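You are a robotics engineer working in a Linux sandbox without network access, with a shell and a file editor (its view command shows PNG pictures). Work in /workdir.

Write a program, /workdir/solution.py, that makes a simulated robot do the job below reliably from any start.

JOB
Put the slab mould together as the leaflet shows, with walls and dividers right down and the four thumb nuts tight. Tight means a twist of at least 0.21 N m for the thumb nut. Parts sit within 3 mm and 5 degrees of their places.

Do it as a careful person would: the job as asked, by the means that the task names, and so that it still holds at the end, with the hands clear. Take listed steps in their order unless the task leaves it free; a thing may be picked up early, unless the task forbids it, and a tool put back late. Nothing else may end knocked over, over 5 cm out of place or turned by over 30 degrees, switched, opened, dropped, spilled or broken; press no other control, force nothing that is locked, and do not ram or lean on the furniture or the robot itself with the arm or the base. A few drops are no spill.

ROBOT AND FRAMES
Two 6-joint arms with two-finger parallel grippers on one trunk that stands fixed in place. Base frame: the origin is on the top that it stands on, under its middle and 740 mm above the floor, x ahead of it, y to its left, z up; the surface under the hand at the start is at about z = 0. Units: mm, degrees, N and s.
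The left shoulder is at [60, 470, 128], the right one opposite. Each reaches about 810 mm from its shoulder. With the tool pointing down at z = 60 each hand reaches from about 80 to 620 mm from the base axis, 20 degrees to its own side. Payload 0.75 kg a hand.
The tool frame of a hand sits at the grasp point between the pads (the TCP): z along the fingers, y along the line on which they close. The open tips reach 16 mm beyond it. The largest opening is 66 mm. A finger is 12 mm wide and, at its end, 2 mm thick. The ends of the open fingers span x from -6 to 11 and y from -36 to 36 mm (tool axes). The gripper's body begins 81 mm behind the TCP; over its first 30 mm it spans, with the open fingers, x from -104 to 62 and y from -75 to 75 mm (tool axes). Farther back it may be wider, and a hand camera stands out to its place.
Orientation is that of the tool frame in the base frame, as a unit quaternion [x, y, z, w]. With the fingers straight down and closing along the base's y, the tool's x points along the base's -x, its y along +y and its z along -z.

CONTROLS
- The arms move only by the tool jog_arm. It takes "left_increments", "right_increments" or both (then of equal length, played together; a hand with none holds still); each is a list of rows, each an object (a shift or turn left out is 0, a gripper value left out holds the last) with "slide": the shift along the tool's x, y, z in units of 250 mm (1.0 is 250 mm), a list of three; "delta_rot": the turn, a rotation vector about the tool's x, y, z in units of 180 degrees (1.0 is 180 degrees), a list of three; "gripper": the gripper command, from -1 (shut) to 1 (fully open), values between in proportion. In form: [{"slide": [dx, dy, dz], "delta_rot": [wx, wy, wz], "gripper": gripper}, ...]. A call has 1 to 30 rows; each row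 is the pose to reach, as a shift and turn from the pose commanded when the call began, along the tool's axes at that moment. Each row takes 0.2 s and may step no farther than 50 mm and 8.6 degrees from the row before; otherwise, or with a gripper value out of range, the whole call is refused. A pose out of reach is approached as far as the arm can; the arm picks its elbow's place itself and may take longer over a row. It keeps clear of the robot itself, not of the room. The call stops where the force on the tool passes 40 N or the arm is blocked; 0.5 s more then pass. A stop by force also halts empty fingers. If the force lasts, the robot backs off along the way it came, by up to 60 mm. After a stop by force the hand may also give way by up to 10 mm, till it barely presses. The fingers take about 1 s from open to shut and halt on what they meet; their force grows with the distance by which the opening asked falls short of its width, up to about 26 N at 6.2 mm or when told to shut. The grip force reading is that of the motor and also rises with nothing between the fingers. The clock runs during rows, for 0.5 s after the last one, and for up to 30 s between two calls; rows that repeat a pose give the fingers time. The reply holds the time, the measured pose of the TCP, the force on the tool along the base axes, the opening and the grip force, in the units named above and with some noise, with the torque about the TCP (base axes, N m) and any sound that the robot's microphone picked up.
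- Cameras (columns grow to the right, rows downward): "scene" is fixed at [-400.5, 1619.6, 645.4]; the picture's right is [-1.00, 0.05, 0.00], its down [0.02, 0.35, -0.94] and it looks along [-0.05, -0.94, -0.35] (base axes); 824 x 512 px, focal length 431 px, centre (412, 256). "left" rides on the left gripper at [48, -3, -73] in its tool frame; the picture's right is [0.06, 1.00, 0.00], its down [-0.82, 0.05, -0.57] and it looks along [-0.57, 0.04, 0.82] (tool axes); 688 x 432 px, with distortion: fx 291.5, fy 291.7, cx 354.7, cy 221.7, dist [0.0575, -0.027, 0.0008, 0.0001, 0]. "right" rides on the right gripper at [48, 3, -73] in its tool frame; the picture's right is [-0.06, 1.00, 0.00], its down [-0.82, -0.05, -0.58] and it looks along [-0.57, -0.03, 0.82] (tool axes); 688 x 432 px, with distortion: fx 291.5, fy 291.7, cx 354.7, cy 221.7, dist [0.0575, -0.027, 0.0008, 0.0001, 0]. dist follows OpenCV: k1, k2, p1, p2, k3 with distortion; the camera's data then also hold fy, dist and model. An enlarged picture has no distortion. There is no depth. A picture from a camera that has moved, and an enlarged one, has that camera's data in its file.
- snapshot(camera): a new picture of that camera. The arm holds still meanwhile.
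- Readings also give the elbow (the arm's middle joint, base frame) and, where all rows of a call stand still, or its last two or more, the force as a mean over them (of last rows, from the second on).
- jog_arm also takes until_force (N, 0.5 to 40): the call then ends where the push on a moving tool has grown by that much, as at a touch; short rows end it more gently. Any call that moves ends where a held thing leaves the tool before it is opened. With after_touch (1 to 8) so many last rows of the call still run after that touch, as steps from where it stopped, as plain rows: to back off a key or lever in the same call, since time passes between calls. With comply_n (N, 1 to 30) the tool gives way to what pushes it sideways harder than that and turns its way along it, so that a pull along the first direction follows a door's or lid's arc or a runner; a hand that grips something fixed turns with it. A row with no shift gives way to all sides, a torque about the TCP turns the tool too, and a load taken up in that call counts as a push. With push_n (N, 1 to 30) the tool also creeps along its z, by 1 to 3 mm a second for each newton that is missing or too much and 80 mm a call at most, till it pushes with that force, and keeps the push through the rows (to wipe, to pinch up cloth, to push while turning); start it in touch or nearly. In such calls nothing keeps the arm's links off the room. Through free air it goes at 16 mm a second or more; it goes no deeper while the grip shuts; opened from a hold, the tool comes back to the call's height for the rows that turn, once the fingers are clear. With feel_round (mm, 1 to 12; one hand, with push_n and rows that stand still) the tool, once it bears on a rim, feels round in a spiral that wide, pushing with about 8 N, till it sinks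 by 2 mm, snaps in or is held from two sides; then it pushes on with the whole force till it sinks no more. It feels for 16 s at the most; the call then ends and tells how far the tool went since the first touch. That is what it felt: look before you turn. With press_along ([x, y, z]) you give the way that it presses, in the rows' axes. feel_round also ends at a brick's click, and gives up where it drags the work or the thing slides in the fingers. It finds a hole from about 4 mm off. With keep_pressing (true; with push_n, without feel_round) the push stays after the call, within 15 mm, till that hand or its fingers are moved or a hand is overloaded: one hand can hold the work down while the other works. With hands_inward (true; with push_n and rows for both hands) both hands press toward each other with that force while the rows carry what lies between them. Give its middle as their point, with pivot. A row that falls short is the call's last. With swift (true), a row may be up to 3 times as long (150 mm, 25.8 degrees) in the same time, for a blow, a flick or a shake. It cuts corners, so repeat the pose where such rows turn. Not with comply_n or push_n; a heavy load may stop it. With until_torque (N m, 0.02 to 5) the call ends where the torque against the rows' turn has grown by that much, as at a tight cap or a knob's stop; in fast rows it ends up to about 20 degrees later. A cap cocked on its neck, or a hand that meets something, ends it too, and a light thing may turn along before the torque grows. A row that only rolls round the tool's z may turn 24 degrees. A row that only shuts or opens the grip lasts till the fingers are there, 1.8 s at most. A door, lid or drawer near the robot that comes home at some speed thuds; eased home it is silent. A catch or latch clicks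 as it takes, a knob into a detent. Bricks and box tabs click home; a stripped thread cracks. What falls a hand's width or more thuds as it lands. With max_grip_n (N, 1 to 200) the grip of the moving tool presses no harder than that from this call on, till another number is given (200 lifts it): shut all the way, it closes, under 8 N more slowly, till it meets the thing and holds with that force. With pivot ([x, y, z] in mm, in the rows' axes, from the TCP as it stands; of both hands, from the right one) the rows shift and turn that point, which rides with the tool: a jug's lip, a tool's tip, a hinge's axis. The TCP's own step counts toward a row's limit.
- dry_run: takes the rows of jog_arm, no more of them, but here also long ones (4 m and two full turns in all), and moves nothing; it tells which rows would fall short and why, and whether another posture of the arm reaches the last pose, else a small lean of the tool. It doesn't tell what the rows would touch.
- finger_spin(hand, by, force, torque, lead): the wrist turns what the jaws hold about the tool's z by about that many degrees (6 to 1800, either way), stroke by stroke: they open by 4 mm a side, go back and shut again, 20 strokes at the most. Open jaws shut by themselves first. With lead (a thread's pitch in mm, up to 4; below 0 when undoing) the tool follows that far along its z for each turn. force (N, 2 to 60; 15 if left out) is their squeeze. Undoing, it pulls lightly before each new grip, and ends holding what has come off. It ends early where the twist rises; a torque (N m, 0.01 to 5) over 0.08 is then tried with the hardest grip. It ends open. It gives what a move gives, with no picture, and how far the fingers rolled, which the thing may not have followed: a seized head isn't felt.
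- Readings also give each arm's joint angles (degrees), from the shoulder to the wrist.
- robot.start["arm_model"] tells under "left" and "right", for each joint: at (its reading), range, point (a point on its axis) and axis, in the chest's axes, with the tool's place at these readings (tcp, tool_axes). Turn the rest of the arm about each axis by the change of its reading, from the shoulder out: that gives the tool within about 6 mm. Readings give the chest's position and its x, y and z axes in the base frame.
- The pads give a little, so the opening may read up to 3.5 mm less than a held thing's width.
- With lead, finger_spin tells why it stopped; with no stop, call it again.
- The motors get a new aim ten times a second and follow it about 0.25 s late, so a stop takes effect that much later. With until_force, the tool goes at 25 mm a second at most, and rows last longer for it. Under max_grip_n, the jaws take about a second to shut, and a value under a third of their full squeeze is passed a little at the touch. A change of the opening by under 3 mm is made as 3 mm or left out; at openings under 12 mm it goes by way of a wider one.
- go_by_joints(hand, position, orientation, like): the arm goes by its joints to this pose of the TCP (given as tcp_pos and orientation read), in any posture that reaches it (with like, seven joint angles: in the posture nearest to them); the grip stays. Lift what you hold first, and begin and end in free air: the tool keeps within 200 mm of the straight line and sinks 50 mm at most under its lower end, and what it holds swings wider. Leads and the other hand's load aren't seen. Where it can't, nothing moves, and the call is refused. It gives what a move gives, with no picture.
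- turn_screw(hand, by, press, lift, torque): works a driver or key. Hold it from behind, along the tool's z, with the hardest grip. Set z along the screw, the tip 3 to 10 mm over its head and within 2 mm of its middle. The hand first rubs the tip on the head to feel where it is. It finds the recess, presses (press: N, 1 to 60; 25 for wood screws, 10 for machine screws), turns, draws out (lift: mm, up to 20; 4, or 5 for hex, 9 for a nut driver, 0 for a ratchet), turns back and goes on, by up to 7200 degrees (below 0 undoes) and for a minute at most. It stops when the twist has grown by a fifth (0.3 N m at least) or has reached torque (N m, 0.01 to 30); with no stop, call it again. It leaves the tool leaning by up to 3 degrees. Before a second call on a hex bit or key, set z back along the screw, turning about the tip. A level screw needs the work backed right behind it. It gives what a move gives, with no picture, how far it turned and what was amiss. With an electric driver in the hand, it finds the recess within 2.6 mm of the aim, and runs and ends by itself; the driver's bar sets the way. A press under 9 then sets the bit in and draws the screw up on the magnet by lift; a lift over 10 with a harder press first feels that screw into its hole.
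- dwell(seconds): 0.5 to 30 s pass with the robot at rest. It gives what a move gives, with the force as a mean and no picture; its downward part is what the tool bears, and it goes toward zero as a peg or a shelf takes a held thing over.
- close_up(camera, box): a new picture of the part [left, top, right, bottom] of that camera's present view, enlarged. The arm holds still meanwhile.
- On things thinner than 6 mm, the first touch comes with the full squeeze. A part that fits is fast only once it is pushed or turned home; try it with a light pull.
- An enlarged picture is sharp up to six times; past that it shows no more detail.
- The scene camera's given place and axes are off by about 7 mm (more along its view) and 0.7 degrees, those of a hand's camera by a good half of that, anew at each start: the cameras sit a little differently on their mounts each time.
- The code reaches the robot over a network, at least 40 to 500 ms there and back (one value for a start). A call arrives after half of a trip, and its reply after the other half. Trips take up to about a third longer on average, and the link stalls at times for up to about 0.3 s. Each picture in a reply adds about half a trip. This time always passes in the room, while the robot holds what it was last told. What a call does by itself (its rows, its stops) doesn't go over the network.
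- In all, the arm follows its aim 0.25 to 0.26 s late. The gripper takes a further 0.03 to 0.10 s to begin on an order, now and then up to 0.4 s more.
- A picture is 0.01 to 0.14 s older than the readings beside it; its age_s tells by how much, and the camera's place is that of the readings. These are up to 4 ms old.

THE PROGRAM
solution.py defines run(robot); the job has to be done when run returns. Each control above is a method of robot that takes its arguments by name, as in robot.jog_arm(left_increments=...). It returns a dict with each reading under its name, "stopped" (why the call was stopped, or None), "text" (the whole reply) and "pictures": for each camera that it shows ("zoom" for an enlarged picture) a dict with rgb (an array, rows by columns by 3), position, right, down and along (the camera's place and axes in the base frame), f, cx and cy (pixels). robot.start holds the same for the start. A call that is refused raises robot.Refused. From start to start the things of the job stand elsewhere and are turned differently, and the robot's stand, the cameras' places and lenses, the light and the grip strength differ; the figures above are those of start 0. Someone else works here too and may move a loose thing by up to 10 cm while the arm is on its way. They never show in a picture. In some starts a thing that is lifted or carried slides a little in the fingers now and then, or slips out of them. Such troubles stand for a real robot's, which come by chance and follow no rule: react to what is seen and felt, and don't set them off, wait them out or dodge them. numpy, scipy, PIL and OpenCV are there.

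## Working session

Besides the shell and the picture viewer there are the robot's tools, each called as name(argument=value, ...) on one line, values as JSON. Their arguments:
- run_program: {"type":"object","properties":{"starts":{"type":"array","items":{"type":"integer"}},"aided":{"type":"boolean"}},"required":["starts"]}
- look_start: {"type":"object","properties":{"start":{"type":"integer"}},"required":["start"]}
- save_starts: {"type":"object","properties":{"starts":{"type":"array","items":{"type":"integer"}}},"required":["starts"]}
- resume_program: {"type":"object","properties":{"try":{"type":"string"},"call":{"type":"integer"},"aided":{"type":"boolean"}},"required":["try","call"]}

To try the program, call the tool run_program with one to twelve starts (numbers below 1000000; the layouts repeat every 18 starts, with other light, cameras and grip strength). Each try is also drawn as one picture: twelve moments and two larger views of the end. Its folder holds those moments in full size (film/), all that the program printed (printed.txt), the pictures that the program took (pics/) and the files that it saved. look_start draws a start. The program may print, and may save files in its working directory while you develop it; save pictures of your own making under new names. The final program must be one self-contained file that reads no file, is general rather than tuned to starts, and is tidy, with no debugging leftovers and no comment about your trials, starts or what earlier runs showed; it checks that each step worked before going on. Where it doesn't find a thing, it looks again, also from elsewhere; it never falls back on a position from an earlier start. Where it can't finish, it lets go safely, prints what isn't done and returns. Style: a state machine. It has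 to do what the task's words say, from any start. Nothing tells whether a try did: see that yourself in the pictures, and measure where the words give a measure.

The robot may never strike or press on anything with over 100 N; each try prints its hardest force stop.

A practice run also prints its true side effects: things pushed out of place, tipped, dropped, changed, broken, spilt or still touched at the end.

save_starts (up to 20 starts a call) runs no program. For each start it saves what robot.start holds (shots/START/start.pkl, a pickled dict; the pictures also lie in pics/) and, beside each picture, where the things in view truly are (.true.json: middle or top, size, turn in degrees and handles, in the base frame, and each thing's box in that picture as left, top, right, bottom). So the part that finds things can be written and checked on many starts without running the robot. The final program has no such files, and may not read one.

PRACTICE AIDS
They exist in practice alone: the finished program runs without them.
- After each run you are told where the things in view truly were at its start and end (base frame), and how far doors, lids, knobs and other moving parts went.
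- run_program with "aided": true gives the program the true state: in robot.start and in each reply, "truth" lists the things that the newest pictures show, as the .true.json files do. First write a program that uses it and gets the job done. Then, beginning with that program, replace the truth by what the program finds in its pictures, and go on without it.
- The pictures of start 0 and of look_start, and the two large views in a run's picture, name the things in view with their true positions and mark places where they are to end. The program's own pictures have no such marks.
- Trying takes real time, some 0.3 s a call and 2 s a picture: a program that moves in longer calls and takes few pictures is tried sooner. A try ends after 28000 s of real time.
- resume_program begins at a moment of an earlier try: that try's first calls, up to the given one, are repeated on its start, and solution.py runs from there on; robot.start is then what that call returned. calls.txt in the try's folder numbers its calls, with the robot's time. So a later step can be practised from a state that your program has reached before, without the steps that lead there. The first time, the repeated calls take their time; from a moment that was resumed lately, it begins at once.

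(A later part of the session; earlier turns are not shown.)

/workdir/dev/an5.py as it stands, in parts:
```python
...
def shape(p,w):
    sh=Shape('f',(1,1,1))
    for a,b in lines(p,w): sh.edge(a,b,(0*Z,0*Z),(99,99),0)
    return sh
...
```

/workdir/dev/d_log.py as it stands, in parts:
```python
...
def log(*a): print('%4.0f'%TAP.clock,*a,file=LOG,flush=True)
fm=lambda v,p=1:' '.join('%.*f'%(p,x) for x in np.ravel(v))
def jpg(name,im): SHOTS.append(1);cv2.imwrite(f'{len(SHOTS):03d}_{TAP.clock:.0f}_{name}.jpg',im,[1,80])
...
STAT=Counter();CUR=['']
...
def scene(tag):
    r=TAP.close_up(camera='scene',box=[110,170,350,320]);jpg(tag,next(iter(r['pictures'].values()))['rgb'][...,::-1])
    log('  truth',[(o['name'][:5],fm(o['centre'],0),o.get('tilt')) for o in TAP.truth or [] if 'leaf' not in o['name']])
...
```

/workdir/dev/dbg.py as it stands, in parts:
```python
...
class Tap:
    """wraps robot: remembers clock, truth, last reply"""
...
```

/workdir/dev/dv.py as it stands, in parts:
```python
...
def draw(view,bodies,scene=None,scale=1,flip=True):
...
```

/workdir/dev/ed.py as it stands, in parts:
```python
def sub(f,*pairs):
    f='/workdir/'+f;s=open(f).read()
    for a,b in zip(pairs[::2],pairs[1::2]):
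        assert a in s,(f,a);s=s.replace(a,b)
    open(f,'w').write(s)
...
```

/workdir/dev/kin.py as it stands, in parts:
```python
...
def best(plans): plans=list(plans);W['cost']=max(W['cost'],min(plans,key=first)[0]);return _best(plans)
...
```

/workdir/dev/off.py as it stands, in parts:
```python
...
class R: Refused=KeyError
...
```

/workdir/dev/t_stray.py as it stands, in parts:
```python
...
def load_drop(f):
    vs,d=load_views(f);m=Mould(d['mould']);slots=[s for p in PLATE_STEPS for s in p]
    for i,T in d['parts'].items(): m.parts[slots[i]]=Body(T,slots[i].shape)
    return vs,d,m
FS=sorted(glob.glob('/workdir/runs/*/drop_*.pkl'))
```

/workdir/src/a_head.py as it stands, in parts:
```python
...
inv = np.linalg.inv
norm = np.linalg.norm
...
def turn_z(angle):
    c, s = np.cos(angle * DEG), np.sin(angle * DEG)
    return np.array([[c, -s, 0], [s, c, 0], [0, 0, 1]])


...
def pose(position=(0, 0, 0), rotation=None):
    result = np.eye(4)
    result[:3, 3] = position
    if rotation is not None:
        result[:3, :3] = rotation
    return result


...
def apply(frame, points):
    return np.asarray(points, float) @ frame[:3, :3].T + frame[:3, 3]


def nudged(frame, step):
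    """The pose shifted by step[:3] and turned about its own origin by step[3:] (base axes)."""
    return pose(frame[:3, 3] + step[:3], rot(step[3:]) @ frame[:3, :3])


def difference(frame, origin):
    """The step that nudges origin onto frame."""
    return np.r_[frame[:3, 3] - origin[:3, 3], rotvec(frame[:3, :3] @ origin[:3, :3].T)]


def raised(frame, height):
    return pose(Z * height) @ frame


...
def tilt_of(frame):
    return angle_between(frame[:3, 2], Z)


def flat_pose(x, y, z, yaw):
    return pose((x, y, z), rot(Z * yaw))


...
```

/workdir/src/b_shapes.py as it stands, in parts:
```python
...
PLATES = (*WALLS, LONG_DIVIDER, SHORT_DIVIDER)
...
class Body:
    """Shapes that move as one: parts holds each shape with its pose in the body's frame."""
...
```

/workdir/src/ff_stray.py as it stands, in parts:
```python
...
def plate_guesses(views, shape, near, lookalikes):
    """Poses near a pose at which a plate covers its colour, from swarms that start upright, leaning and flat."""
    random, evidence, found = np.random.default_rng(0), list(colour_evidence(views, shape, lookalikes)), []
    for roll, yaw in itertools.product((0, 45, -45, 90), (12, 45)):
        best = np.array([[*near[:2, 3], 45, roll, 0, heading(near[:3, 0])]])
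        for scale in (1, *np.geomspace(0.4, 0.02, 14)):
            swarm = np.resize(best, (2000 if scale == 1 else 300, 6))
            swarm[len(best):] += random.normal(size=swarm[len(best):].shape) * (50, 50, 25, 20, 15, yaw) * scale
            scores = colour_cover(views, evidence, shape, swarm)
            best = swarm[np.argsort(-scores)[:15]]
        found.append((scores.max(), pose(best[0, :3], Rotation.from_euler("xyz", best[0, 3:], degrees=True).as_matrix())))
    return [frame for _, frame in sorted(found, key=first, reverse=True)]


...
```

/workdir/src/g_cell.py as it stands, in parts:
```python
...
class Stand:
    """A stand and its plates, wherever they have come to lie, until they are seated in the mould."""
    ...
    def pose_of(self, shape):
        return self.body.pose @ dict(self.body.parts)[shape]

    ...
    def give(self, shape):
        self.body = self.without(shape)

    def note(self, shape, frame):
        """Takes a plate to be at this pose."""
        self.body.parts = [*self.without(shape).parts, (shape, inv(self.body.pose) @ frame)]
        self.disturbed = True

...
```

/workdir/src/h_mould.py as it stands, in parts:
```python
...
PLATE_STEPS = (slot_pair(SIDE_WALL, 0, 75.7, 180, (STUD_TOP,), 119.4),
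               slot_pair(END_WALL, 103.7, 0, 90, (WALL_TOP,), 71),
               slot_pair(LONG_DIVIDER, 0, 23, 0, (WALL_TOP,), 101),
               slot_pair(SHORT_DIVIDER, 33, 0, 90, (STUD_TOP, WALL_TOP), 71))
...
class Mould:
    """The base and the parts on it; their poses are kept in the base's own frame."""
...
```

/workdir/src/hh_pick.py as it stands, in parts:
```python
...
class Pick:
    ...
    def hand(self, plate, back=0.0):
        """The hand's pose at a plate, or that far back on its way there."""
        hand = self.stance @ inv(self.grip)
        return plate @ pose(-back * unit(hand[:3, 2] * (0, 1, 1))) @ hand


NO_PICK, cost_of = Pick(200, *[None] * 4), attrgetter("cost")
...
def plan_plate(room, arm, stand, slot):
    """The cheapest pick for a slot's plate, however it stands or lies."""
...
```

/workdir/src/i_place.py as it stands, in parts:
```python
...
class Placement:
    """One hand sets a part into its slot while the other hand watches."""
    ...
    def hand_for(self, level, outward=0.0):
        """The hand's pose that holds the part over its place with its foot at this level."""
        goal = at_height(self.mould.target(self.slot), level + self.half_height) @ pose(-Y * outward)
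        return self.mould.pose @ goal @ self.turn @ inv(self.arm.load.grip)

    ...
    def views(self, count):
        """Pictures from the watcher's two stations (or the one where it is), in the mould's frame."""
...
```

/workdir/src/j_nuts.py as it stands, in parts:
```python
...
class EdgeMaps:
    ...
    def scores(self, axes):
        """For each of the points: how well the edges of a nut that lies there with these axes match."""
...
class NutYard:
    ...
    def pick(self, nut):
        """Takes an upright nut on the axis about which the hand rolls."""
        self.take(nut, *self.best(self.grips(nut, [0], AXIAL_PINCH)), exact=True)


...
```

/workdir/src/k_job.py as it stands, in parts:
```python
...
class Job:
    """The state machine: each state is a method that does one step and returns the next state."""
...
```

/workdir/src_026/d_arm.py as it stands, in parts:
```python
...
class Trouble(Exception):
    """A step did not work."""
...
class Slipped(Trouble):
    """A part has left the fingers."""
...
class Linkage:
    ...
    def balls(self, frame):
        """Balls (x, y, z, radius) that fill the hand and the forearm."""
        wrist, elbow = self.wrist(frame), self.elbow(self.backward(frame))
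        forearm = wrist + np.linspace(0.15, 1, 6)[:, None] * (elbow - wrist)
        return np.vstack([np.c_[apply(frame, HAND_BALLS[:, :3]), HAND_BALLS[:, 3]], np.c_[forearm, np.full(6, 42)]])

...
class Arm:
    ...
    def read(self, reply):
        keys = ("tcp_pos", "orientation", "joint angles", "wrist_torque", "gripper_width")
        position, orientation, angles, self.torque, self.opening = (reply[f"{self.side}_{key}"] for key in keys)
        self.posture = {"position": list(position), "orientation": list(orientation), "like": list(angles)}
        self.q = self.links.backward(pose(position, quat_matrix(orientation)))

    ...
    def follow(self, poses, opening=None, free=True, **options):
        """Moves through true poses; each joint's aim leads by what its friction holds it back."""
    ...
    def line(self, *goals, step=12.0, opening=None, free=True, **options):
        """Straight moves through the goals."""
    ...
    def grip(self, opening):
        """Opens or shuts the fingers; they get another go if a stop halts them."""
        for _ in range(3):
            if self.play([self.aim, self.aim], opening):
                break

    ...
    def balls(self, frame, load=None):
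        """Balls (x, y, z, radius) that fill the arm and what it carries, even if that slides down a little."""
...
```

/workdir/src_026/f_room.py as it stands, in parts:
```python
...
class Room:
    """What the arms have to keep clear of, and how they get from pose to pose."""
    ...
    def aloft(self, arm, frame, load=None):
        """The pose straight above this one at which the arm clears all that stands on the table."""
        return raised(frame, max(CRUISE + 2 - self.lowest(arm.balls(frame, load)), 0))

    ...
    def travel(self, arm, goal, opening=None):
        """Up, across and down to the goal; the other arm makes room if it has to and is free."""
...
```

```bash
cd /workdir && cat dev/off.py dev/kin.py dev/d_log.py dev/dv.py dev/ed.py build.sh res.sh
```

```text
exec(open('/workdir/dev/dv.py').read())
class R: Refused=KeyError
def load_state(path):
    d=pickle.load(open(path,'rb'));r=R();r.start=d['start'];job=Job(r);slots=[s for p in PLATE_STEPS for s in p]+NUT_SLOTS;job.stands={}
    for a,e,(T,left) in zip(job.room.arms,d['arms'],d['stands']):
        a.aim,a.rest_lag,a.eye,a.links.errors=e['aim'],e['rest_lag'],e['eye'],e['errors'];job.stands[a]=Stand(T)
        for i,s in enumerate(PLATES):
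            if i not in left: job.stands[a].give(s)
    job.room.leaflet,job.origin,job.mould=d['leaflet'],d['origin'],Mould(d['mould'])
    for i,T in d['parts'].items(): job.mould.parts[slots[i]]=Body(T,slots[i].shape)
    return job
def load_views(path):
    d=pickle.load(open(path,'rb'));vs=[]
    for e in d['views']:
        v=View.__new__(View);v.__dict__.update(e);v.image=e['image'].astype(np.float32);v.blind=np.unpackbits(e['blind'])[:v.size.prod()].reshape(v.size[::-1]);vs.append(v)
    return vs,d
# kinematic dry run of the whole job (no vision) : python3 dev/kin.py seed_from seed_to jitter
exec(open('/workdir/dev/off.py').read());exec(open('/workdir/dev/layouts.py').read().split("if __name__")[0])
W={}
def play(self,aims,opening=None,**o):
    for a in aims[:-1][::2]+aims[-1:]:
        f=self.links.true_pose(a);b=self.links.balls(f);job=W['job']
        g=job.room.gap(b,self.partner.links.balls(self.partner.pose));W['gap']=min(W['gap'],(round(g),W['state']))
        if job.mould and job.mould.parts: W['mould']=min(W['mould'],(round((box_gaps(b[3:,:3],job.mould.pose,MOULD_BOXES)-b[3:,3]).min()),W['state']))
        if not self.links.allows(a,0): W['lim'].add(W['state'])
    self.aim=self.q=np.array(aims[-1]);W['rows']+=len(aims)
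    if opening is not None:
        job=W['job'];self.opening=max(opening,5 if job.slot is None else job.slot.shape.size[1]-1.5 if opening<25 else 0)
    return True
Arm.play=play;JOINT_PLAY*=0
Arm.look=lambda s,*a,**k:None
Arm.steer=lambda s,*a,**k:None
Stand.locate=lambda s,v,shape,sl:s.pose_of(shape)
Mould.relocate=Mould.register=lambda *a,**k:None
def locate(self,count):
    self.views(count);return True
Placement.locate=locate;Placement.sink=lambda s,l:s.arm.line(s.hand_for(l-6)) or True
follow_nut=lambda v,f,r:f
def search(self,hint=None):
    if not W['nuts'][self.arm.side]: return None
    n=W['nuts'][self.arm.side].pop();p,t=self.lookouts(hint)[0];self.room.face(self.arm,p,self.bearing(p)+t,64,300,off_axis=16);W['nut']=n;return self.examine(n[:3,3])
NutYard.search=search;read_nut=lambda v,p:W['nut'];dark_spots=lambda *a:np.array([n[:3,3] for l in W['nuts'].values() for n in l]).reshape(-1,3)
_pt=NutYard.plan_turn
def plan_turn(self,nut):
    h,p=_pt(self,nut);n=p@inv(h)@nut;tl=min((0,90,180),key=lambda x:abs(x-tilt_of(n)));W['nut']=pose((*n[:2,3],12+rest_height(tl)),nut_axes(tl,heading(n[:3,2]) if tl%180 else 0));W['turns']+=1;return h,p
NutYard.plan_turn=plan_turn
_best=NutYard.best
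def best(plans): plans=list(plans);W['cost']=max(W['cost'],min(plans,key=first)[0]);return _best(plans)
NutYard.best=staticmethod(best)
def stroke(s): s.arm.roll(s.sweep-s.rolled);s.turned+=1200;W['sweep']=min(W['sweep'],s.sweep);return False
NutPlacement.stroke=stroke
def tighten(s): s.twist=1
NutPlacement.tighten=tighten;Mould.measure=lambda *a,**k:1
_pp=plan_plate
def plan_plate(*a): r=_pp(*a);W['plate']=r[0];return r
def one(seed,jit):
    s=seed%18;rng=np.random.default_rng(seed);U=lambda *a:rng.uniform(-1,1,len(a))*a*jit
    r=R();r.start=pickle.load(open(f'shots/{s}/start.pkl','rb'));job=Job(r);L=layout(s);room=job.room
    W.update(job=job,gap=(999,''),mould=(999,''),lim=set(),rows=0,turns=0,cost=0,sweep=999,nuts={'left':[],'right':[]});job.stands={}
    J=lambda f,d:flat_pose(f[0,3]+d[0],f[1,3]+d[1],0,heading(f[:3,0])+d[2])
    o=[o for o in L if o['name']=='mould base'][0];d0=U(20,12,15);job.origin=J(flat_pose(*o['centre'][:2],0,o['yaw']),d0);job.mould=Mould(job.origin)
    o=[o for o in L if 'leaflet' in o['name']][0];room.leaflet=flat_pose(o['centre'][0]+max(d0[0],0),o['centre'][1],0,o['yaw']+90)@pose(-96*X)
    for arm in room.arms:
        arm.links.errors=rng.normal(size=17)*Linkage.ERROR_SPREAD*.8;arm.q=arm.aim=arm.links.joints(arm.park)
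        st=[o for o in L if o['name']=='plate stand' and o['centre'][1]*arm.sign>0][0];f=flat_pose(*st['centre'][:2],0,st['yaw']+90+(180 if arm.sign>0 else 0));g=J(f,U(20,8,5)+(0,d0[1],0));job.stands[arm]=Stand(g)
        ns=[g@inv(f)@pose(o['centre'],nut_axes(o['tilt'],o['yaw']-90+180*rng.integers(2))) for o in L if o['name']=='thumb nut' and o['centre'][1]*arm.sign>0]
        W['nuts'][arm.side]=(ns+[g@pose((0,-90,21))]*2)[:2]
    state=job.position_base;tr=Counter();worst=0;t=time.time()
    while state and state!=job.finish:
        W['state']=state.__name__+(' '+job.slot.shape.name if job.slot else '')
        try:
            was=state;state=state()
            if was==job.pick_plate: worst=max(worst,W['plate'])
        except Trouble as e:
            tr[W['state']+': '+str(e)]+=1
            if job.slot and job.slot.shape is NUT and not job.arm.load: W['nuts'][job.arm.side].append(W['nut'])
            state=job.recover(state,e)
    print(seed,'L%d'%s,'done',len(job.mould.parts),'drag',difference(job.mould.pose,job.origin)[[0,1,5]].round(),'plate %.0f nut %.0f'%(worst,W['cost']),'turns',W['turns'],'sweep',W['sweep'],'gap',W['gap'] if W['gap'][0]<8 else '','mould',W['mould'] if W['mould'][0]<8 else '',W['lim'] or '',dict(tr) or '','%.0fs'%(time.time()-t),flush=True)
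if __name__=='__main__':
    for seed in range(int(sys.argv[1]),int(sys.argv[2])): one(seed,float(sys.argv[3]))
LOG=open('log.txt','w');SHOTS=[]
def log(*a): print('%4.0f'%TAP.clock,*a,file=LOG,flush=True)
fm=lambda v,p=1:' '.join('%.*f'%(p,x) for x in np.ravel(v))
def jpg(name,im): SHOTS.append(1);cv2.imwrite(f'{len(SHOTS):03d}_{TAP.clock:.0f}_{name}.jpg',im,[1,80])
_obs=Placement.observe
def _observe(self,count):
    keep=[];_v=self.views
    def vs(c): r=_v(c);keep.extend(r);return r
    self.views=vs
    try:
        self.expect();pre=self.miss();m=_obs(self,count)
        log(f' obs{len(keep)} s{self.support:.2f}',fm(m[0]),'|',fm(m[1]),'Fz %.0f'%TAP.last[self.arm.side+'_contact_force'][2],'su',fm((m-pre).ravel()[[0,1,4,2,5]]))
        return m
    finally:
        del self.views
        for v in keep[-2:]: jpg('o',draw(v,[self.part,*self.mould.bodies],[self.part,*self.mould.bodies,self.hand()]))
Placement.observe=_observe
_reg=Mould.register
def _register(self,view,blockers=(),*a,**k):
    try: return _reg(self,view,blockers,*a,**k)
    except Trouble:
        w=view.pose;view.pose=inv(self.pose)@w;jpg('regfail',draw(view,self.bodies,[*self.bodies,*blockers]));view.pose=w;raise
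Mould.register=_register
_loc=Stand.locate
def _locate(self,view,shape,slack):
    try:
        p=_loc(self,view,shape,slack);shape is self.dropped and log(' askew',fm(difference(inv(self.pose_of(shape))@p,np.eye(4))),[(fm(apply(inv(p),x['centre']),0),x.get('tilt')) for x in TAP.truth or [] if x['name']==shape.name and norm(x['centre']-p[:3,3])<60]);jpg('stand',draw(view,[Body(p,shape)]));return p
    except Trouble: jpg('standfail',draw(view,[self.body]));raise
Stand.locate=_locate
_steer=Arm.steer
def steer(self,goal,point,lever,**k):
    n=TAP.n;_steer(self,goal,point,lever,**k)
    S=self.slopes(point)[:,[0,1,4,5]];w=difference(goal@pose(point),self.pose@pose(point))[[0,1,2,5]];st=np.linalg.solve(S,w);st[1]=0
    log(' steer',fm(S@st*(1,1,0,lever*DEG),2),'h %.1f'%-w[2],'in',TAP.n-n)
Arm.steer=steer
_wig=Arm.wiggle
def wiggle(self,p,r,l): log(' wiggle',r);STAT['wiggle']+=1;_wig(self,p,r,l)
Arm.wiggle=wiggle
STAT=Counter();CUR=['']
_res=Arm.resume
def resume(self,r,a):
    if r.get('stopped') or 'reach' in r['text']: log(' STOP',self.side,r.get('stopped'),fm(self.pose[:3,3],0),[l for l in r['text'].split('\n') if 'reach' in l])
    _res(self,r,a)
Arm.resume=resume
def _run(self,state=None):
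    state=state or self.look_round;last=None
    while state:
        if state.__name__ not in('turn_down','regrip_nut','take_nut','release_plate'): log('==',state.__name__,self.arm.side if self.arm else '',self.slot.shape.name if self.slot else '','call',TAP.n)
        last=state
        try: state=state()
        except self.troubles as t:
            log('TROUBLE',repr(t),[f'{f.name}:{f.lineno}' for f in traceback.extract_tb(t.__traceback__)][1:]);state=self.recover(state,t);isinstance(t,Slipped) and scene('slip')
        if state and not any(a.load for a in self.room.arms) and state.__name__=='choose': save(self)
Job.run=_run
def save(job):
    M=job.mould;slots=[s for p in PLATE_STEPS for s in p]+NUT_SLOTS
    pickle.dump(dict(start={k:v for k,v in START.items()},arms=[{k:getattr(a,k) for k in('aim','rest_lag','eye')}|{'errors':a.links.errors} for a in job.room.arms],leaflet=job.room.leaflet,origin=job.origin,mould=M.pose,
      parts={slots.index(s):b.pose for s,b in M.parts.items()},stands=[(job.stands[a].body.pose,[PLATES.index(p[0]) for p in job.stands[a].body.parts]) for a in job.room.arms]),open(f'state_{TAP.n}.pkl','wb'))
def restore(robot,path):
    global TAP,START
    d=pickle.load(open(path,'rb'));now=robot.start;START=d['start'];TAP=Tap(robot);TAP.start=START;job=Job(TAP);TAP.clock=now.get('clock',0)
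    slots=[s for p in PLATE_STEPS for s in p]+NUT_SLOTS;job.stands={}
    for a,e,(T,left) in zip(job.room.arms,d['arms'],d['stands']):
        a.aim,a.rest_lag,a.eye,a.links.errors=e['aim'],e['rest_lag'],e['eye'],e['errors'];a.take(TAP.dwell(seconds=.5));job.stands[a]=Stand(T)
        for i,s in enumerate(PLATES):
            if i not in left: job.stands[a].give(s)
    job.room.leaflet,job.origin,job.mould=d['leaflet'],d['origin'],Mould(d['mould'])
    for i,T in d['parts'].items(): job.mould.parts[slots[i]]=Body(T,slots[i].shape)
    return job
desc=lambda T:'%s t%.0f h%.0f'%(fm(T[:3,3],0),angle_between(T[:3,2],Z),heading(T[:3,2]))
def crop(v,n,size=240):
    s=size/v.span(n.pose[:3,3],70);im=draw(v,[n],scale=s,flip=False);c=((v.project(n.pose[:3,3])[0]+.5)*s)
    return cv2.getRectSubPix(im,(size,size),tuple(map(float,c)))[::-1,::-1].copy()
def tnut(p):
    n=[o for o in TAP.truth or [] if o['name']=='thumb nut' and norm(o['centre']-p[:3])<40]
    return [(o['centre'],o['tilt']) for o in n]
def dump(name,views,**k):
    pickle.dump(dict(views=[dict(image=v.image.astype(np.float16),pose=v.pose.copy(),focal=v.focal,centre=v.centre,lens=v.lens,size=v.size,blind=np.packbits(v.blind)) for v in views],truth=TAP.truth,**k),open(f'{name}_{TAP.n}.pkl','wb'))
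_match=match_nut;SCORE=[0]
def match_nut(*a): r=_match(*a);SCORE[0]=r[0];return r
_read=read_nut
def read_nut(views,centre):
    if TAP.truth: dump('read',views,centre=centre)
    try: T=_read(views,centre)
    except Lost: log(' read FAIL %.0f'%SCORE[0],fm(centre,0),tnut(centre));jpg('readfail',np.hstack([crop(v,Body(pose(centre),NUT)) for v in views]));raise
    n=Body(T,NUT);log(' read %.0f s%.2f'%(SCORE[0],Fit(views,[n],{}).support(n)),desc(T),tnut(T[:3,3]));jpg('read',np.hstack([crop(v,n) for v in views]));return T
_fol=follow_nut
def follow_nut(view,frame,reach):
    try: T=_fol(view,frame,reach)
    except Lost: log(' follow FAIL %.0f'%SCORE[0],tnut(frame[:3,3]));jpg('followfail',crop(view,Body(frame,NUT)));raise
    n=Body(T,NUT);log(' follow %.0f s%.2f'%(SCORE[0],Fit([view],[n],{}).support(n)),fm((T-frame)[:2,3]));jpg('follow',crop(view,n));return T
_take=NutYard.take
def take(self,nut,hand,exact):
    _take(self,nut,hand,exact);g=self.arm.load.grip
    log(' took pitch %.0f'%(np.arcsin(-hand[2,0])/DEG),'yaw %.0f'%heading(-hand[:3,0]),'off',fm((g-inv(hand)@nut)[:3,3]),'w',self.arm.opening)
NutYard.take=take
def wrapm(cls,name,f):
    old=getattr(cls,name)
    def new(self,*a,**k): n=TAP.n;r=old(self,*a,**k);f(self,r,TAP.n-n);return r
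    setattr(cls,name,new)
wrapm(NutPlacement,'stroke',lambda s,r,n:log(' stroke',r,'turned %.0f'%s.turned,'F',fm(TAP.last[s.arm.side+'_contact_force'],0),'Tz %.2f'%s.arm.torque[2],'w',s.arm.opening,'dz %.1f'%(s.arm.pose[2,3]-s.part.pose[2,3])))
wrapm(NutPlacement,'off_centre',lambda s,r,n:log(' off',fm(r),'at',fm(s.part.pose[:2,3])))
wrapm(NutPlacement,'tighten',lambda s,r,n:log(' tighten %.2f drag %.2f'%(s.twist,np.median(s.drags)),'in',n,'grip',TAP.last[s.arm.side+'_grasp_force']))
wrapm(NutPlacement,'inspect',lambda s,r,n:log(' inspect %.1f'%r,tnut(apply(s.mould.pose,s.slot.pose[:3,3]))))
_meas=Mould.measure
def measure(self,views,part,*a):
    r=_meas(self,views,part,*a)
    if len(a)==2: jpg('insp',draw(views[0],[part,*self.bodies]))
    return r
Mould.measure=measure
_sl=survey_leaflet
def survey_leaflet(s,b):
    T=_sl(s,b);o=[o for o in TAP.truth or [] if 'leaflet' in o['name']];l=Body(T,LEAFLET)
    log(' leaflet s%.2f'%Fit([x.view for x in s if x.body is b],[l],{}).support(l),[(fm(apply(inv(T),o['centre']),0),round(heading(T[:3,0])-90-o['yaw'])) for o in o]);return T
def scene(tag):
    r=TAP.close_up(camera='scene',box=[110,170,350,320]);jpg(tag,next(iter(r['pictures'].values()))['rgb'][...,::-1])
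    log('  truth',[(o['name'][:5],fm(o['centre'],0),o.get('tilt')) for o in TAP.truth or [] if 'leaf' not in o['name']])
def run(robot):
    global TAP,START
    START=robot.start;TAP=Tap(robot);Job(TAP).run();log('END',dict(STAT),'cpu %.0f'%time.process_time())
import os
os.environ['OPENBLAS_NUM_THREADS']='1'
import glob,pickle,time,sys
for _f in sorted(glob.glob('/workdir/src/*.py')): exec(compile(open(_f).read(),_f,'exec'))
np.set_printoptions(suppress=True,linewidth=200,precision=2)
def campose(p):
    U,_,V=np.linalg.svd(np.array([p['right'],p['down'],p['along']]).T);return pose(p['position'],U@V)
def draw(view,bodies,scene=None,scale=1,flip=True):
    im=np.clip(view.image[...,::-1],0,255).astype(np.uint8).copy()
    im[view.blind>0]=im[view.blind>0]//2+np.array([50,0,50],np.uint8)
    im=cv2.resize(im,None,fx=scale,fy=scale,interpolation=cv2.INTER_CUBIC)
    for b in bodies:
        t=Trace(view,b,scene or bodies,4,5)
        if not t.count: continue
        o,w=t.peaks();ok=((abs(o)<0.6+t.spread[:,None])&(w>0.25)).any(1)
        for p,k in zip(t.pixels,ok): cv2.circle(im,tuple(((p+.5)*scale*16-8).astype(int)),14,(0,255,255) if k else (0,0,255),-1,cv2.LINE_AA,4)
    return im[::-1,::-1].copy() if flip else im
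def sheet(ims,out,cols=2,w=None,labels=None):
    if w: ims=[cv2.resize(i,(w,int(i.shape[0]*w/i.shape[1])),interpolation=cv2.INTER_AREA) for i in ims]
    h=max(i.shape[0] for i in ims);w=max(i.shape[1] for i in ims)
    M=np.zeros(((len(ims)+cols-1)//cols*h,cols*w,3),np.uint8)
    for k,i in enumerate(ims):
        i=i.copy()
        if labels: cv2.putText(i,str(labels[k]),(3,14),0,0.5,(0,255,0),1)
        M[k//cols*h:k//cols*h+i.shape[0],k%cols*w:k%cols*w+i.shape[1]]=i
    cv2.imwrite(out,M)
SH={s.name:s for s in PLATES}
def truth_bodies(tr):
    out={}
    for o in tr:
        c=o['centre']
        if o['name']=='mould base': out['base']=Body(flat_pose(c[0],c[1],0,o['yaw']),BASE)
    for sg,h in((1,'left'),(-1,'right')):
        ps=[o for o in tr if o['name'] in SH and o['centre'][1]*sg>0]
        if not ps: continue
        a=[o for o in ps if o['name']=='side wall'][0]
        b=Body(flat_pose(*a['centre'][:2],0,a['yaw']))
        b.parts=[(s,pose((0,y,12+s.size[2]/2))) for s,y in zip(PLATES,(0,51,95,135))];out[h]=b
    return out
def sub(f,*pairs):
    f='/workdir/'+f;s=open(f).read()
    for a,b in zip(pairs[::2],pairs[1::2]):
        assert a in s,(f,a);s=s.replace(a,b)
    open(f,'w').write(s)
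def between(f,a,b,new):
    f='/workdir/'+f;s=open(f).read();i=s.index(a);j=s.index(b,i) if b else len(s);open(f,'w').write(s[:i]+new+s[j:])
#!/bin/bash
# build.sh [dev tail files...] : concatenates src (+ dev tails) into solution.py
cd /workdir; cat src/*.py "$@" > solution.py; python3 -c "import ast;ast.parse(open('solution.py').read())" && wc -l solution.py
#!/bin/bash
# res.sh try call : dev build that resumes from that try's saved state
cd /workdir; echo "RESUME='/workdir/runs/$1/state_$2.pkl'" > dev/_r.py; ./build.sh dev/dbg.py dev/d_log.py dev/_r.py dev/p_resume.py
```

```bash
cd /workdir && cat dev/p_drop2.py dev/p_fault.py dev/t_stray.py dev/dbg.py; cat /tmp/t4.py 2>/dev/null | head -50; nproc; free -m
```

```text
class Done(BaseException): pass
def run(robot):
    global TAP,START
    START=robot.start;TAP=Tap(robot);job=Job(TAP);room=job.room;seed=int(os.getcwd().split('start')[-1]);rng=np.random.default_rng(seed)
    try:
        if seed<1000:
            _i=NutPlacement.inspect;_a=Placement.aim
            def inspect(s):
                keep=[];_l=s.arm.look;s.arm.look=lambda *a,**k:keep.append(_l(*a,**k)) or keep[-1]
                try: h=_i(s)
                finally: del s.arm.look
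                if h>1.2:
                    dump('insp',keep,bodies=[(b.parts[0][0].name,b.pose,b.seat) for b in s.mould.bodies],part=s.part.pose,mould=s.mould.pose,slot=s.slot.pose);raise Done
                return h
            NutPlacement.inspect=inspect
            if seed==223: job.given_up+=NUT_SLOTS
            job.run()
        else:
            k=seed//1000-5;_b=Placement.bring;_t=Job.choose
            def bring(s):
                if s.slot.shape is not PLATES[k]: return _b(s)
                arm=s.arm;room.travel(arm.partner,arm.partner.park)
                way=room.way(arm,room.aloft(arm,arm.pose),room.aloft(arm,s.hand_for(s.slot.entries[0]+12)),arm.partner.balls(arm.partner.pose))
                d=np.cumsum([norm((a-b)[:3,3]) for a,b in zip([arm.pose]+way,way)]);want=rng.uniform(15,200);i=min(np.searchsorted(d,want),len(way)-2)
                if i>1: arm.follow(way[:i-1])
                try: arm.follow(way[max(i-1,0):i+1],s.slot.shape.size[1]+8)
                except Slipped: pass
                last=arm.pose@arm.load.grip;arm.load=None;TAP.dwell(seconds=1);p=np.r_[last[:2,3],30];views=[];b=heading(p-arm.links.shoulder)
                for turn,el in((60,62),(-60,62),(0,75),(130,60),(-130,60)):
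                    with suppress(Trouble): room.face(arm,p,b+turn,el,320,off_axis=16);views.append(arm.look());tr=TAP.truth
                st=job.stands[arm];slots=[s for p in PLATE_STEPS for s in p]
                dump('drop',views,last=last,shape=s.slot.shape.name,side=arm.side,stand=st.body.pose,left=[p[0].name for p in st.body.parts],mould=job.mould.pose,parts={slots.index(s):b.pose for s,b in job.mould.parts.items()},errors=[a.links.errors for a in room.arms],leaflet=room.leaflet)
                log('DROP',arm.side,s.slot.shape.name,'%.0f'%d[i],fm(last[:3,3],0),[(o['name'][:5],fm(o['centre'],0),o['yaw'],o.get('tilt')) for o in TAP.truth if o['name']==s.slot.shape.name and norm(o['centre']-p)<150])
                room.travel(arm,arm.park)
                if arm.side=='right': raise Done
                job.arm=arm.partner;job.slot=min(PLATE_STEPS[k],key=lambda t:plan_plate(room,job.arm,job.stands[job.arm].pose_of(t.shape),t,job.mould)[0]);job.pick_plate();job.placement.bring()
            Placement.bring=bring;job.run()
    except Done: pass
    log('END')
def run(robot):
    global TAP,START
    START=robot.start;TAP=Tap(robot);job=Job(TAP);room=job.room;seed=int(os.getcwd().split('start')[-1]);mode=seed//1000;rng=np.random.default_rng(seed);done=Counter()
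    def once(key,n=1): done[key]+=1;return done[key]<=n
    def no_nuts(): job.given_up+=NUT_SLOTS
    if mode==1: # every plate drops once
        no_nuts();real=room.rise
        def rise(a):
            if a.load and job.slot.shape is not SIDE_WALL and once(job.slot):
                a.line(raised(a.pose,rng.uniform(45,80)));a.grip(job.slot.shape.size[1]+3);raise Slipped('injected')
            real(a)
        room.rise=rise
    if mode==2: # retake every first plate of a pair; then put the last one back
        no_nuts();_s=Placement.seated;_b=Placement.bring
        Placement.seated=lambda s:_s(s) and not once(s.slot.shape,2)
        def bring(s):
            _b(s)
            if len(job.mould.parts)==7: raise Trouble('injected')
        Placement.bring=bring
    if mode==3: # wrong beliefs about mould and stands
        no_nuts();_b=Placement.bring;_p=Job.pick_plate
        def kick(T,d,y): a=rng.uniform(0,360);return nudged(T,np.r_[turn_z(a)@X*d,0,0,rng.choice([-y,y])])
        def bring(s):
            n=len(job.mould.parts)
            if n in(0,3,6) and once(('m',n)): job.mould.pose=kick(job.mould.pose,rng.uniform(40,90),15);log('KICK mould')
            _b(s)
        Placement.bring=bring
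        def pick_plate(s):
            n=len(job.mould.parts)
            if n in(1,4,7) and once(('s',n)): st=job.stands[job.arm];st.body.pose=kick(st.body.pose,rng.uniform(40,90),15);log('KICK stand')
            return _p(s)
        Job.pick_plate=pick_plate
    if mode==4: # nuts: drop at lift, lost in regrip, put back, false early tightness
        real=room.rise;_r=NutPlacement.regrip;_b=Placement.bring;_t=NutPlacement.stroke;k=lambda:len(job.mould.parts)-8
        def rise(a):
            if a.load and a.load.shape is NUT and once(job.slot):
                a.line(raised(a.pose,rng.uniform(45,80)));a.grip(31);raise Slipped('injected')
            real(a)
        room.rise=rise
        def regrip(s):
            _r(s)
            if k() in(0,1) and s.turned>700 and once(('r',k())): raise Lost('injected')
        NutPlacement.regrip=regrip
        _i=NutPlacement.__init__
        def init(s,*a):
            if k()==2 and once('pb'): raise Trouble('injected')
            _i(s,*a)
        NutPlacement.__init__=init
        NutPlacement.stroke=lambda s:_t(s) or (k()==3 and s.turned>700 and once('t'))
    job.run();log('END',dict(STAT),'cpu %.0f'%time.process_time())
exec(open('/workdir/dev/off.py').read())
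def load_drop(f):
    vs,d=load_views(f);m=Mould(d['mould']);slots=[s for p in PLATE_STEPS for s in p]
    for i,T in d['parts'].items(): m.parts[slots[i]]=Body(T,slots[i].shape)
    return vs,d,m
FS=sorted(glob.glob('/workdir/runs/*/drop_*.pkl'))


# ======== dev only
import os, pickle, time, traceback
np.set_printoptions(suppress=True,linewidth=200,precision=2)
_src=open('/workdir/dev/dv.py').read()
exec(_src[_src.index('def campose'):])
class Tap:
    """wraps robot: remembers clock, truth, last reply"""
    def __init__(s,r): s.r=r;s.start=r.start;s.Refused=r.Refused;s.clock=0;s.truth=r.start.get('truth');s.n=0;s.last=None;s.pic=None
    def __getattr__(s,k):
        f=getattr(s.r,k)
        def g(**a):
            r=f(**a);s.n+=1;s.clock=r.get('clock',s.clock);s.last={**(s.last or {}),**r}
            if r.get('truth'): s.truth=r['truth']
            if r.get('pictures'): s.pic=next(iter(r['pictures'].values()))
            return r
        return g
def true_of(tap,name): return [o for o in tap.truth if o['name']==name]
exec(open('/workdir/dev/t_stray.py').read())
ims=[];lab=[];NV=int(sys.argv[1]);OUT={}
for f in FS:
    vs,d,m=load_drop(f);vs=vs[:NV];sh=SH[d['shape']];t=time.time()
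    st=Stand(d['stand']);shapes=[sh]+[SH[n] for n in d['left']]
    placed=[Body(m.pose@b.pose,b.parts[0][0]) for b in m.bodies]
    B={s:Body(st.pose_of(s),s) for s in shapes};out=[];B[sh].pose=at_height(d['last'],45)
    sups=find_plates(vs,list(B.values()),placed,Body(d['leaflet'],LEAFLET))
    for s,sup in zip(shapes,sups):
        T=B[s].pose
        tr=min((o for o in d['truth'] if o['name']==s.name),key=lambda o:norm(o['centre']-T[:3,3]))
        out.append('%s s%.2f d%.0f t%.0f/%s'%(s.name[:5],sup,norm(T[:3,3]-tr['centre']),tilt_of(T),tr.get('tilt')))
    print(f[18:27],'%.0fs'%(time.time()-t),' | '.join(out),flush=True);OUT[f]={s.name:b.pose for s,b in B.items()}
    ims.append(draw(vs[0],list(B.values()))[60:,90:-90]);lab.append(f[18:32])
sheet(ims,'v/a.jpg',5,400,lab);pickle.dump(OUT,open('dev/found%d.pkl'%NV,'wb'))
2
               total        used        free      shared  buff/cache   available
Mem:            3984         318        3725          13         127        3665
Swap:              0           0           0
```

```bash
cd /workdir && python3 - <<'E'
exec(open('dev/ed.py').read())
sub('src/ff_stray.py','''        found.append((scores.max(), pose(best[0, :3], Rotation.from_euler("xyz", best[0, 3:], degrees=True).as_matrix())))
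''','''        axes = Rotation.from_euler("xyz", best[0, 3:], degrees=True).as_matrix()
        found.append((scores.max(), pose(best[0, :3], axes)))
''')
sub('dev/off.py',"job.stands={}\n","job.stands={};job.mould=Mould(d['mould'])\n","Stand(T)","Stand(T,job.mould)","job.room.leaflet,job.origin,job.mould=d['leaflet'],d['origin'],Mould(d['mould'])","job.room.leaflet,job.origin=d['leaflet'],d['origin']")
sub('dev/kin.py',"Stand(g)","Stand(g,job.mould)","W['plate']=r[0]","W['plate']=r.cost")
sub('dev/d_log.py',"shape is self.dropped and","self.disturbed and","job.stands={}\n","job.stands={};job.mould=Mould(d['mould'])\n","Stand(T)","Stand(T,job.mould)","job.room.leaflet,job.origin,job.mould=d['leaflet'],d['origin'],Mould(d['mould'])","job.room.leaflet,job.origin=d['leaflet'],d['origin']")
sub('dev/dv.py',"b=Body(flat_pose(*a['centre'][:2],0,a['yaw']))","b=Body(flat_pose(*a['centre'][:2],0,a['yaw']),parts=[])")
E
python3 dev/lint.py; timeout 550 python3 dev/kin.py 0 18 1
```

```text
stored only set()
unknown attrs {'DIRECTIONS', 'width', 'clearance', 'half_span', 'stance', 'least_support', 'ERROR_SPREAD'}
0 L0 done 12 drag [-19.   2.  14.] plate 1 nut 13 turns 4 sweep 300 gap  mould    11s
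1 L1 done 12 drag [-23.  27.  10.] plate 1 nut 0 turns 0 sweep 230 gap  mould    10s
2 L2 done 12 drag [ 32.  17. -10.] plate 1 nut 0 turns 0 sweep 220 gap  mould    11s
3 L3 done 12 drag [0. 0. 0.] plate 1 nut 15 turns 2 sweep 300 gap  mould    13s
4 L4 done 12 drag [-31. -16.  14.] plate 0 nut 3 turns 1 sweep 210 gap  mould    6s
5 L5 done 12 drag [-22.   2.  16.] plate 1 nut 3 turns 1 sweep 240 gap  mould    11s
6 L6 done 12 drag [-20. -10.  -5.] plate 0 nut 13 turns 3 sweep 300 gap  mould    12s
7 L7 done 12 drag [ -1. -26. -16.] plate 1 nut 10 turns 1 sweep 190 gap  mould    11s
8 L8 done 12 drag [-14. -19.  -5.] plate 0 nut 0 turns 0 sweep 200 gap  mould    7s
9 L9 done 12 drag [0. 0. 0.] plate 1 nut 13 turns 2 sweep 300 gap  mould    11s
10 L10 done 12 drag [-11. -14.  -2.] plate 10 nut 7 turns 1 sweep 300 gap  mould    13s
11 L11 done 12 drag [ 36.  21. -13.] plate 0 nut 2 turns 2 sweep 190 gap  mould    13s
12 L12 done 12 drag [0. 0. 0.] plate 0 nut 15 turns 2 sweep 200 gap  mould    13s
13 L13 done 12 drag [0. 0. 0.] plate 1 nut 14 turns 3 sweep 300 gap  mould    12s
14 L14 done 12 drag [ 18. -25.   7.] plate 0 nut 14 turns 3 sweep 210 gap  mould    13s
15 L15 done 12 drag [0. 0. 0.] plate 1 nut 3 turns 2 sweep 300 gap  mould    9s
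16 L16 done 12 drag [ 28. -14.   7.] plate 1 nut 0 turns 0 sweep 210 gap  mould    6s
17 L17 done 12 drag [-6. -6.  8.] plate 1 nut 1 turns 2 sweep 240 gap  mould    12s
```

```bash
cd /workdir && cat > /tmp/t5.py <<'E'
exec(open('/workdir/dev/t_stray.py').read())
F=pickle.load(open('dev/found5.pkl','rb'))
slots=[s for p in PLATE_STEPS for s in p]
for f in FS:
    vs,d,m=load_drop(f);seed=int(f.split('start')[1].split('/')[0])
    r=R();r.start=pickle.load(open(f'shots/{seed%18}/start.pkl','rb'));room=Room(r);room.leaflet=d['leaflet']
    for a,e in zip(room.arms,d['errors']): a.links.errors=e
    arm=[a for a in room.arms if a.side==d['side']][0];sh=SH[d['shape']]
    st=Stand(d['stand'],m)
    for s in PLATES:
        if s.name in F[f]: st.note(s,F[f][s.name])
        else: st.give(s)
    out=[]
    for slot in PLATE_STEPS[PLATES.index(sh)]:
        if slot in m.parts: continue
        t=time.time();p=plan_plate(room,arm,st,slot);T=st.pose_of(sh)
        if p is NO_PICK: out.append('NONE %.1fs'%(time.time()-t));continue
        h=p.hand(T)
        out.append('%.0f %s w%.0f op%.0f hand tilt %.0f x%.0f %.1fs'%(p.cost,'direct' if p.turn is not None else 'right' if tilt_of(p.goal)<80 else 'flat',p.width,p.opening,180-tilt_of(h),(inv(T)@h)[0,3],time.time()-t))
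    print(f[18:27],d['side'][0],sh.name[:5],'tilt %.0f'%tilt_of(T),apply(inv(d['stand']),T[:3,3]).round(),'|',' || '.join(out),flush=True)
E
python3 /tmp/t5.py
```

```text
start5001 l side  tilt 0 [-17. -18.  52.] | 1 direct w16 op36 hand tilt 0 x-2 0.0s || 1 direct w16 op36 hand tilt 0 x-2 0.0s
start5001 r side  tilt 0 [ 7. 68. 99.] | 0 direct w16 op36 hand tilt 0 x-3 0.0s || 1 direct w16 op36 hand tilt 10 x2 0.0s
start5003 l side  tilt 0 [-17. -10.  50.] | 4 direct w16 op26 hand tilt 10 x-3 0.0s || 3 direct w16 op26 hand tilt 0 x-2 0.0s
start5003 r side  tilt 0 [ -1. -46.  37.] | 0 direct w16 op36 hand tilt 0 x2 0.0s || NONE 0.0s
start5006 l side  tilt 0 [-11.  80.  51.] | 7 direct w16 op26 hand tilt 0 x3 0.0s || NONE 0.0s
start5006 r side  tilt 41 [ 9. 34. 50.] | 3 direct w22 op42 hand tilt 28 x3 0.0s || 3 direct w22 op42 hand tilt 26 x3 0.0s
start5008 l side  tilt 36 [22. 35. 51.] | 1 direct w22 op42 hand tilt 21 x3 0.0s || 8 direct w22 op42 hand tilt 38 x1 0.1s
start5008 r side  tilt 1 [  3. -25.  50.] | 6 direct w16 op36 hand tilt 32 x-1 0.0s || 0 direct w16 op36 hand tilt 1 x3 0.0s
start5011 l side  tilt 33 [-15.  27.  51.] | 2 direct w16 op36 hand tilt 33 x-2 0.0s || 13 right w16 op36 hand tilt 33 x-91 0.1s
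start5011 r side  tilt 89 [-23. -40.  34.] | 16 right w29 op49 hand tilt 61 x-116 0.1s || 16 right w29 op49 hand tilt 61 x-116 0.1s
start6002 l end w tilt 49 [-75.  69.  43.] | 4 direct w25 op45 hand tilt 19 x-2 0.0s || 11 direct w32 op52 hand tilt 20 x2 0.1s
start6002 r end w tilt 89 [  6. 155.   6.] | 65 flat w50 op60 hand tilt 1 x-2 0.9s || 65 flat w50 op60 hand tilt 1 x-2 1.0s
start6005 l end w tilt 79 [-89. 112.  43.] | 8 direct w32 op52 hand tilt 38 x3 0.1s || 15 right w18 op38 hand tilt 56 x51 0.2s
start6005 r end w tilt 0 [ 1. 17. 49.] | 2 direct w12 op32 hand tilt 18 x-3 0.0s || 0 direct w12 op32 hand tilt 0 x-2 0.0s
start6009 l end w tilt 0 [-3. 25. 50.] | 0 direct w12 op32 hand tilt 0 x3 0.0s || 4 direct w12 op32 hand tilt 18 x-3 0.0s
start6009 r end w tilt 1 [-19.  71.  51.] | NONE 0.1s || 2 direct w12 op22 hand tilt 1 x2 0.0s
start7004 l long  tilt 1 [-40. 173. 103.] | 0 direct w4 op24 hand tilt 1 x2 0.0s || 3 direct w4 op24 hand tilt 19 x3 0.1s
start7004 r long  tilt 64 [ 65. 145.  15.] | 3 direct w10 op30 hand tilt 49 x17 0.2s || 3 direct w10 op30 hand tilt 49 x17 0.2s
start8007 l short tilt 27 [ -8. 472.  48.] | NONE 0.2s || NONE 0.2s
start8007 r short tilt 91 [ 67. 208.  13.] | NONE 0.2s || NONE 0.2s
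```

```bash
cd /workdir && cat > dev/p_fault2.py <<'E'
class Done(BaseException): pass
_fp=find_plates
def find_plates(views,plates,mould,leaflet):
    t=time.process_time();sup=_fp(views,plates,mould,leaflet)
    for p in plates:
        tr=min((o for o in TAP.truth or [] if o['name']==p.shape.name),key=lambda o:norm(o['centre']-p.pose[:3,3]),default=None)
        log('  found',p.shape.name,'s%.2f'%sup[p],fm(p.pose[:3,3],0),'tilt %.0f'%tilt_of(p.pose),'| true',tr and (fm(tr['centre'],0),tr.get('tilt')))
    log('  cpu %.1f'%(time.process_time()-t));jpg('found',np.hstack([draw(v,plates,[*plates,mould]) for v in views[-2:]]));return sup
_pinch=pinch_plate
def pinch_plate(arm,shape,plate,pick):
    h=pick.hand(plate)
    log(' pick %.0f %s w%.0f op%.0f hand tilt %.0f x%.0f'%(pick.cost,'direct' if pick.turn is not None else 'right' if tilt_of(pick.goal)<80 else 'flat',pick.width,pick.opening,180-tilt_of(h),(inv(plate)@h)[0,3]),'plate tilt %.0f'%tilt_of(plate))
    try: _pinch(arm,shape,plate,pick)
    finally:
        log('  opening',arm.opening,'off',fm(difference(arm.pose,h)))
        if JOB.stands[arm].disturbed: scene('pinched')
_sd=set_down
def set_down(room,arm,goal): _sd(room,arm,goal);scene('setdown')
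def run(robot):
    global TAP,START,JOB
    START=robot.start;TAP=Tap(robot);JOB=job=Job(TAP);room=job.room;seed=int(os.getcwd().split('start')[-1]);mode=seed//1000;rng=np.random.default_rng(seed);done=Counter()
    def once(key,n=1): done[key]+=1;return done[key]<=n
    def stop_after(n):
        _c=Job.choose
        def choose(s):
            if len(job.mould.parts)>=n: return job.finish
            return _c(s)
        Job.choose=choose
    if mode==1:
        stop_after(6);real=room.rise
        def rise(a):
            if a.load and once(job.slot):
                a.line(raised(a.pose,rng.uniform(15,75)));a.grip(job.slot.shape.size[1]+3);raise Slipped('injected')
            real(a)
        room.rise=rise
    if mode==2:
        stop_after(8);_s=Placement.seated;_b=Placement.bring
        Placement.seated=lambda s:_s(s) and not once(s.slot.shape,2)
        def bring(s):
            _b(s)
            if len(job.mould.parts)==7 and once('pb',3): raise Trouble('injected')
        Placement.bring=bring
    if mode==3:
        stop_after(8);_b=Placement.bring;_p=Job.pick_plate
        def kick(T,d,y): a=rng.uniform(0,360);return nudged(T,np.r_[turn_z(a)@X*d,0,0,rng.choice([-y,y])])
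        def bring(s):
            n=len(job.mould.parts)
            if n in(0,3,6) and once(('m',n)): job.mould.pose=kick(job.mould.pose,rng.uniform(40,90),15);log('KICK mould')
            _b(s)
        Placement.bring=bring
        def pick_plate(s):
            n=len(job.mould.parts)
            if n in(1,4,7) and once(('s',n)): st=job.stands[job.arm];st.body.pose=kick(st.body.pose,rng.uniform(40,90),15);log('KICK stand')
            return _p(s)
        Job.pick_plate=pick_plate
    if mode in(5,6,7,8):
        k=mode-5;stop_after(min(2*k+4,8));_b=Placement.bring
        def bring(s):
            if s.slot.shape is not PLATES[k] or not once(s.slot): return _b(s)
            arm=s.arm;room.travel(arm.partner,arm.partner.park)
            way=room.way(arm,room.aloft(arm,arm.pose),room.aloft(arm,s.hand_for(s.slot.entries[0]+12)),arm.partner.balls(arm.partner.pose))
            d=np.cumsum([norm((a-b)[:3,3]) for a,b in zip([arm.pose]+way,way)]);want=rng.uniform(15,200);i=min(np.searchsorted(d,want),len(way)-2)
            if i>1: arm.follow(way[:i-1])
            log('DROP after %.0f'%d[i]);arm.follow(way[max(i-1,0):i+1],s.slot.shape.size[1]+8);raise Slipped('injected')
        Placement.bring=bring
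    job.run();scene('end');log('END',len(job.mould.parts),dict(STAT),'cpu %.0f'%time.process_time())
E
./build.sh dev/dbg.py dev/d_log.py dev/p_fault2.py
```

```text
2832 solution.py
```

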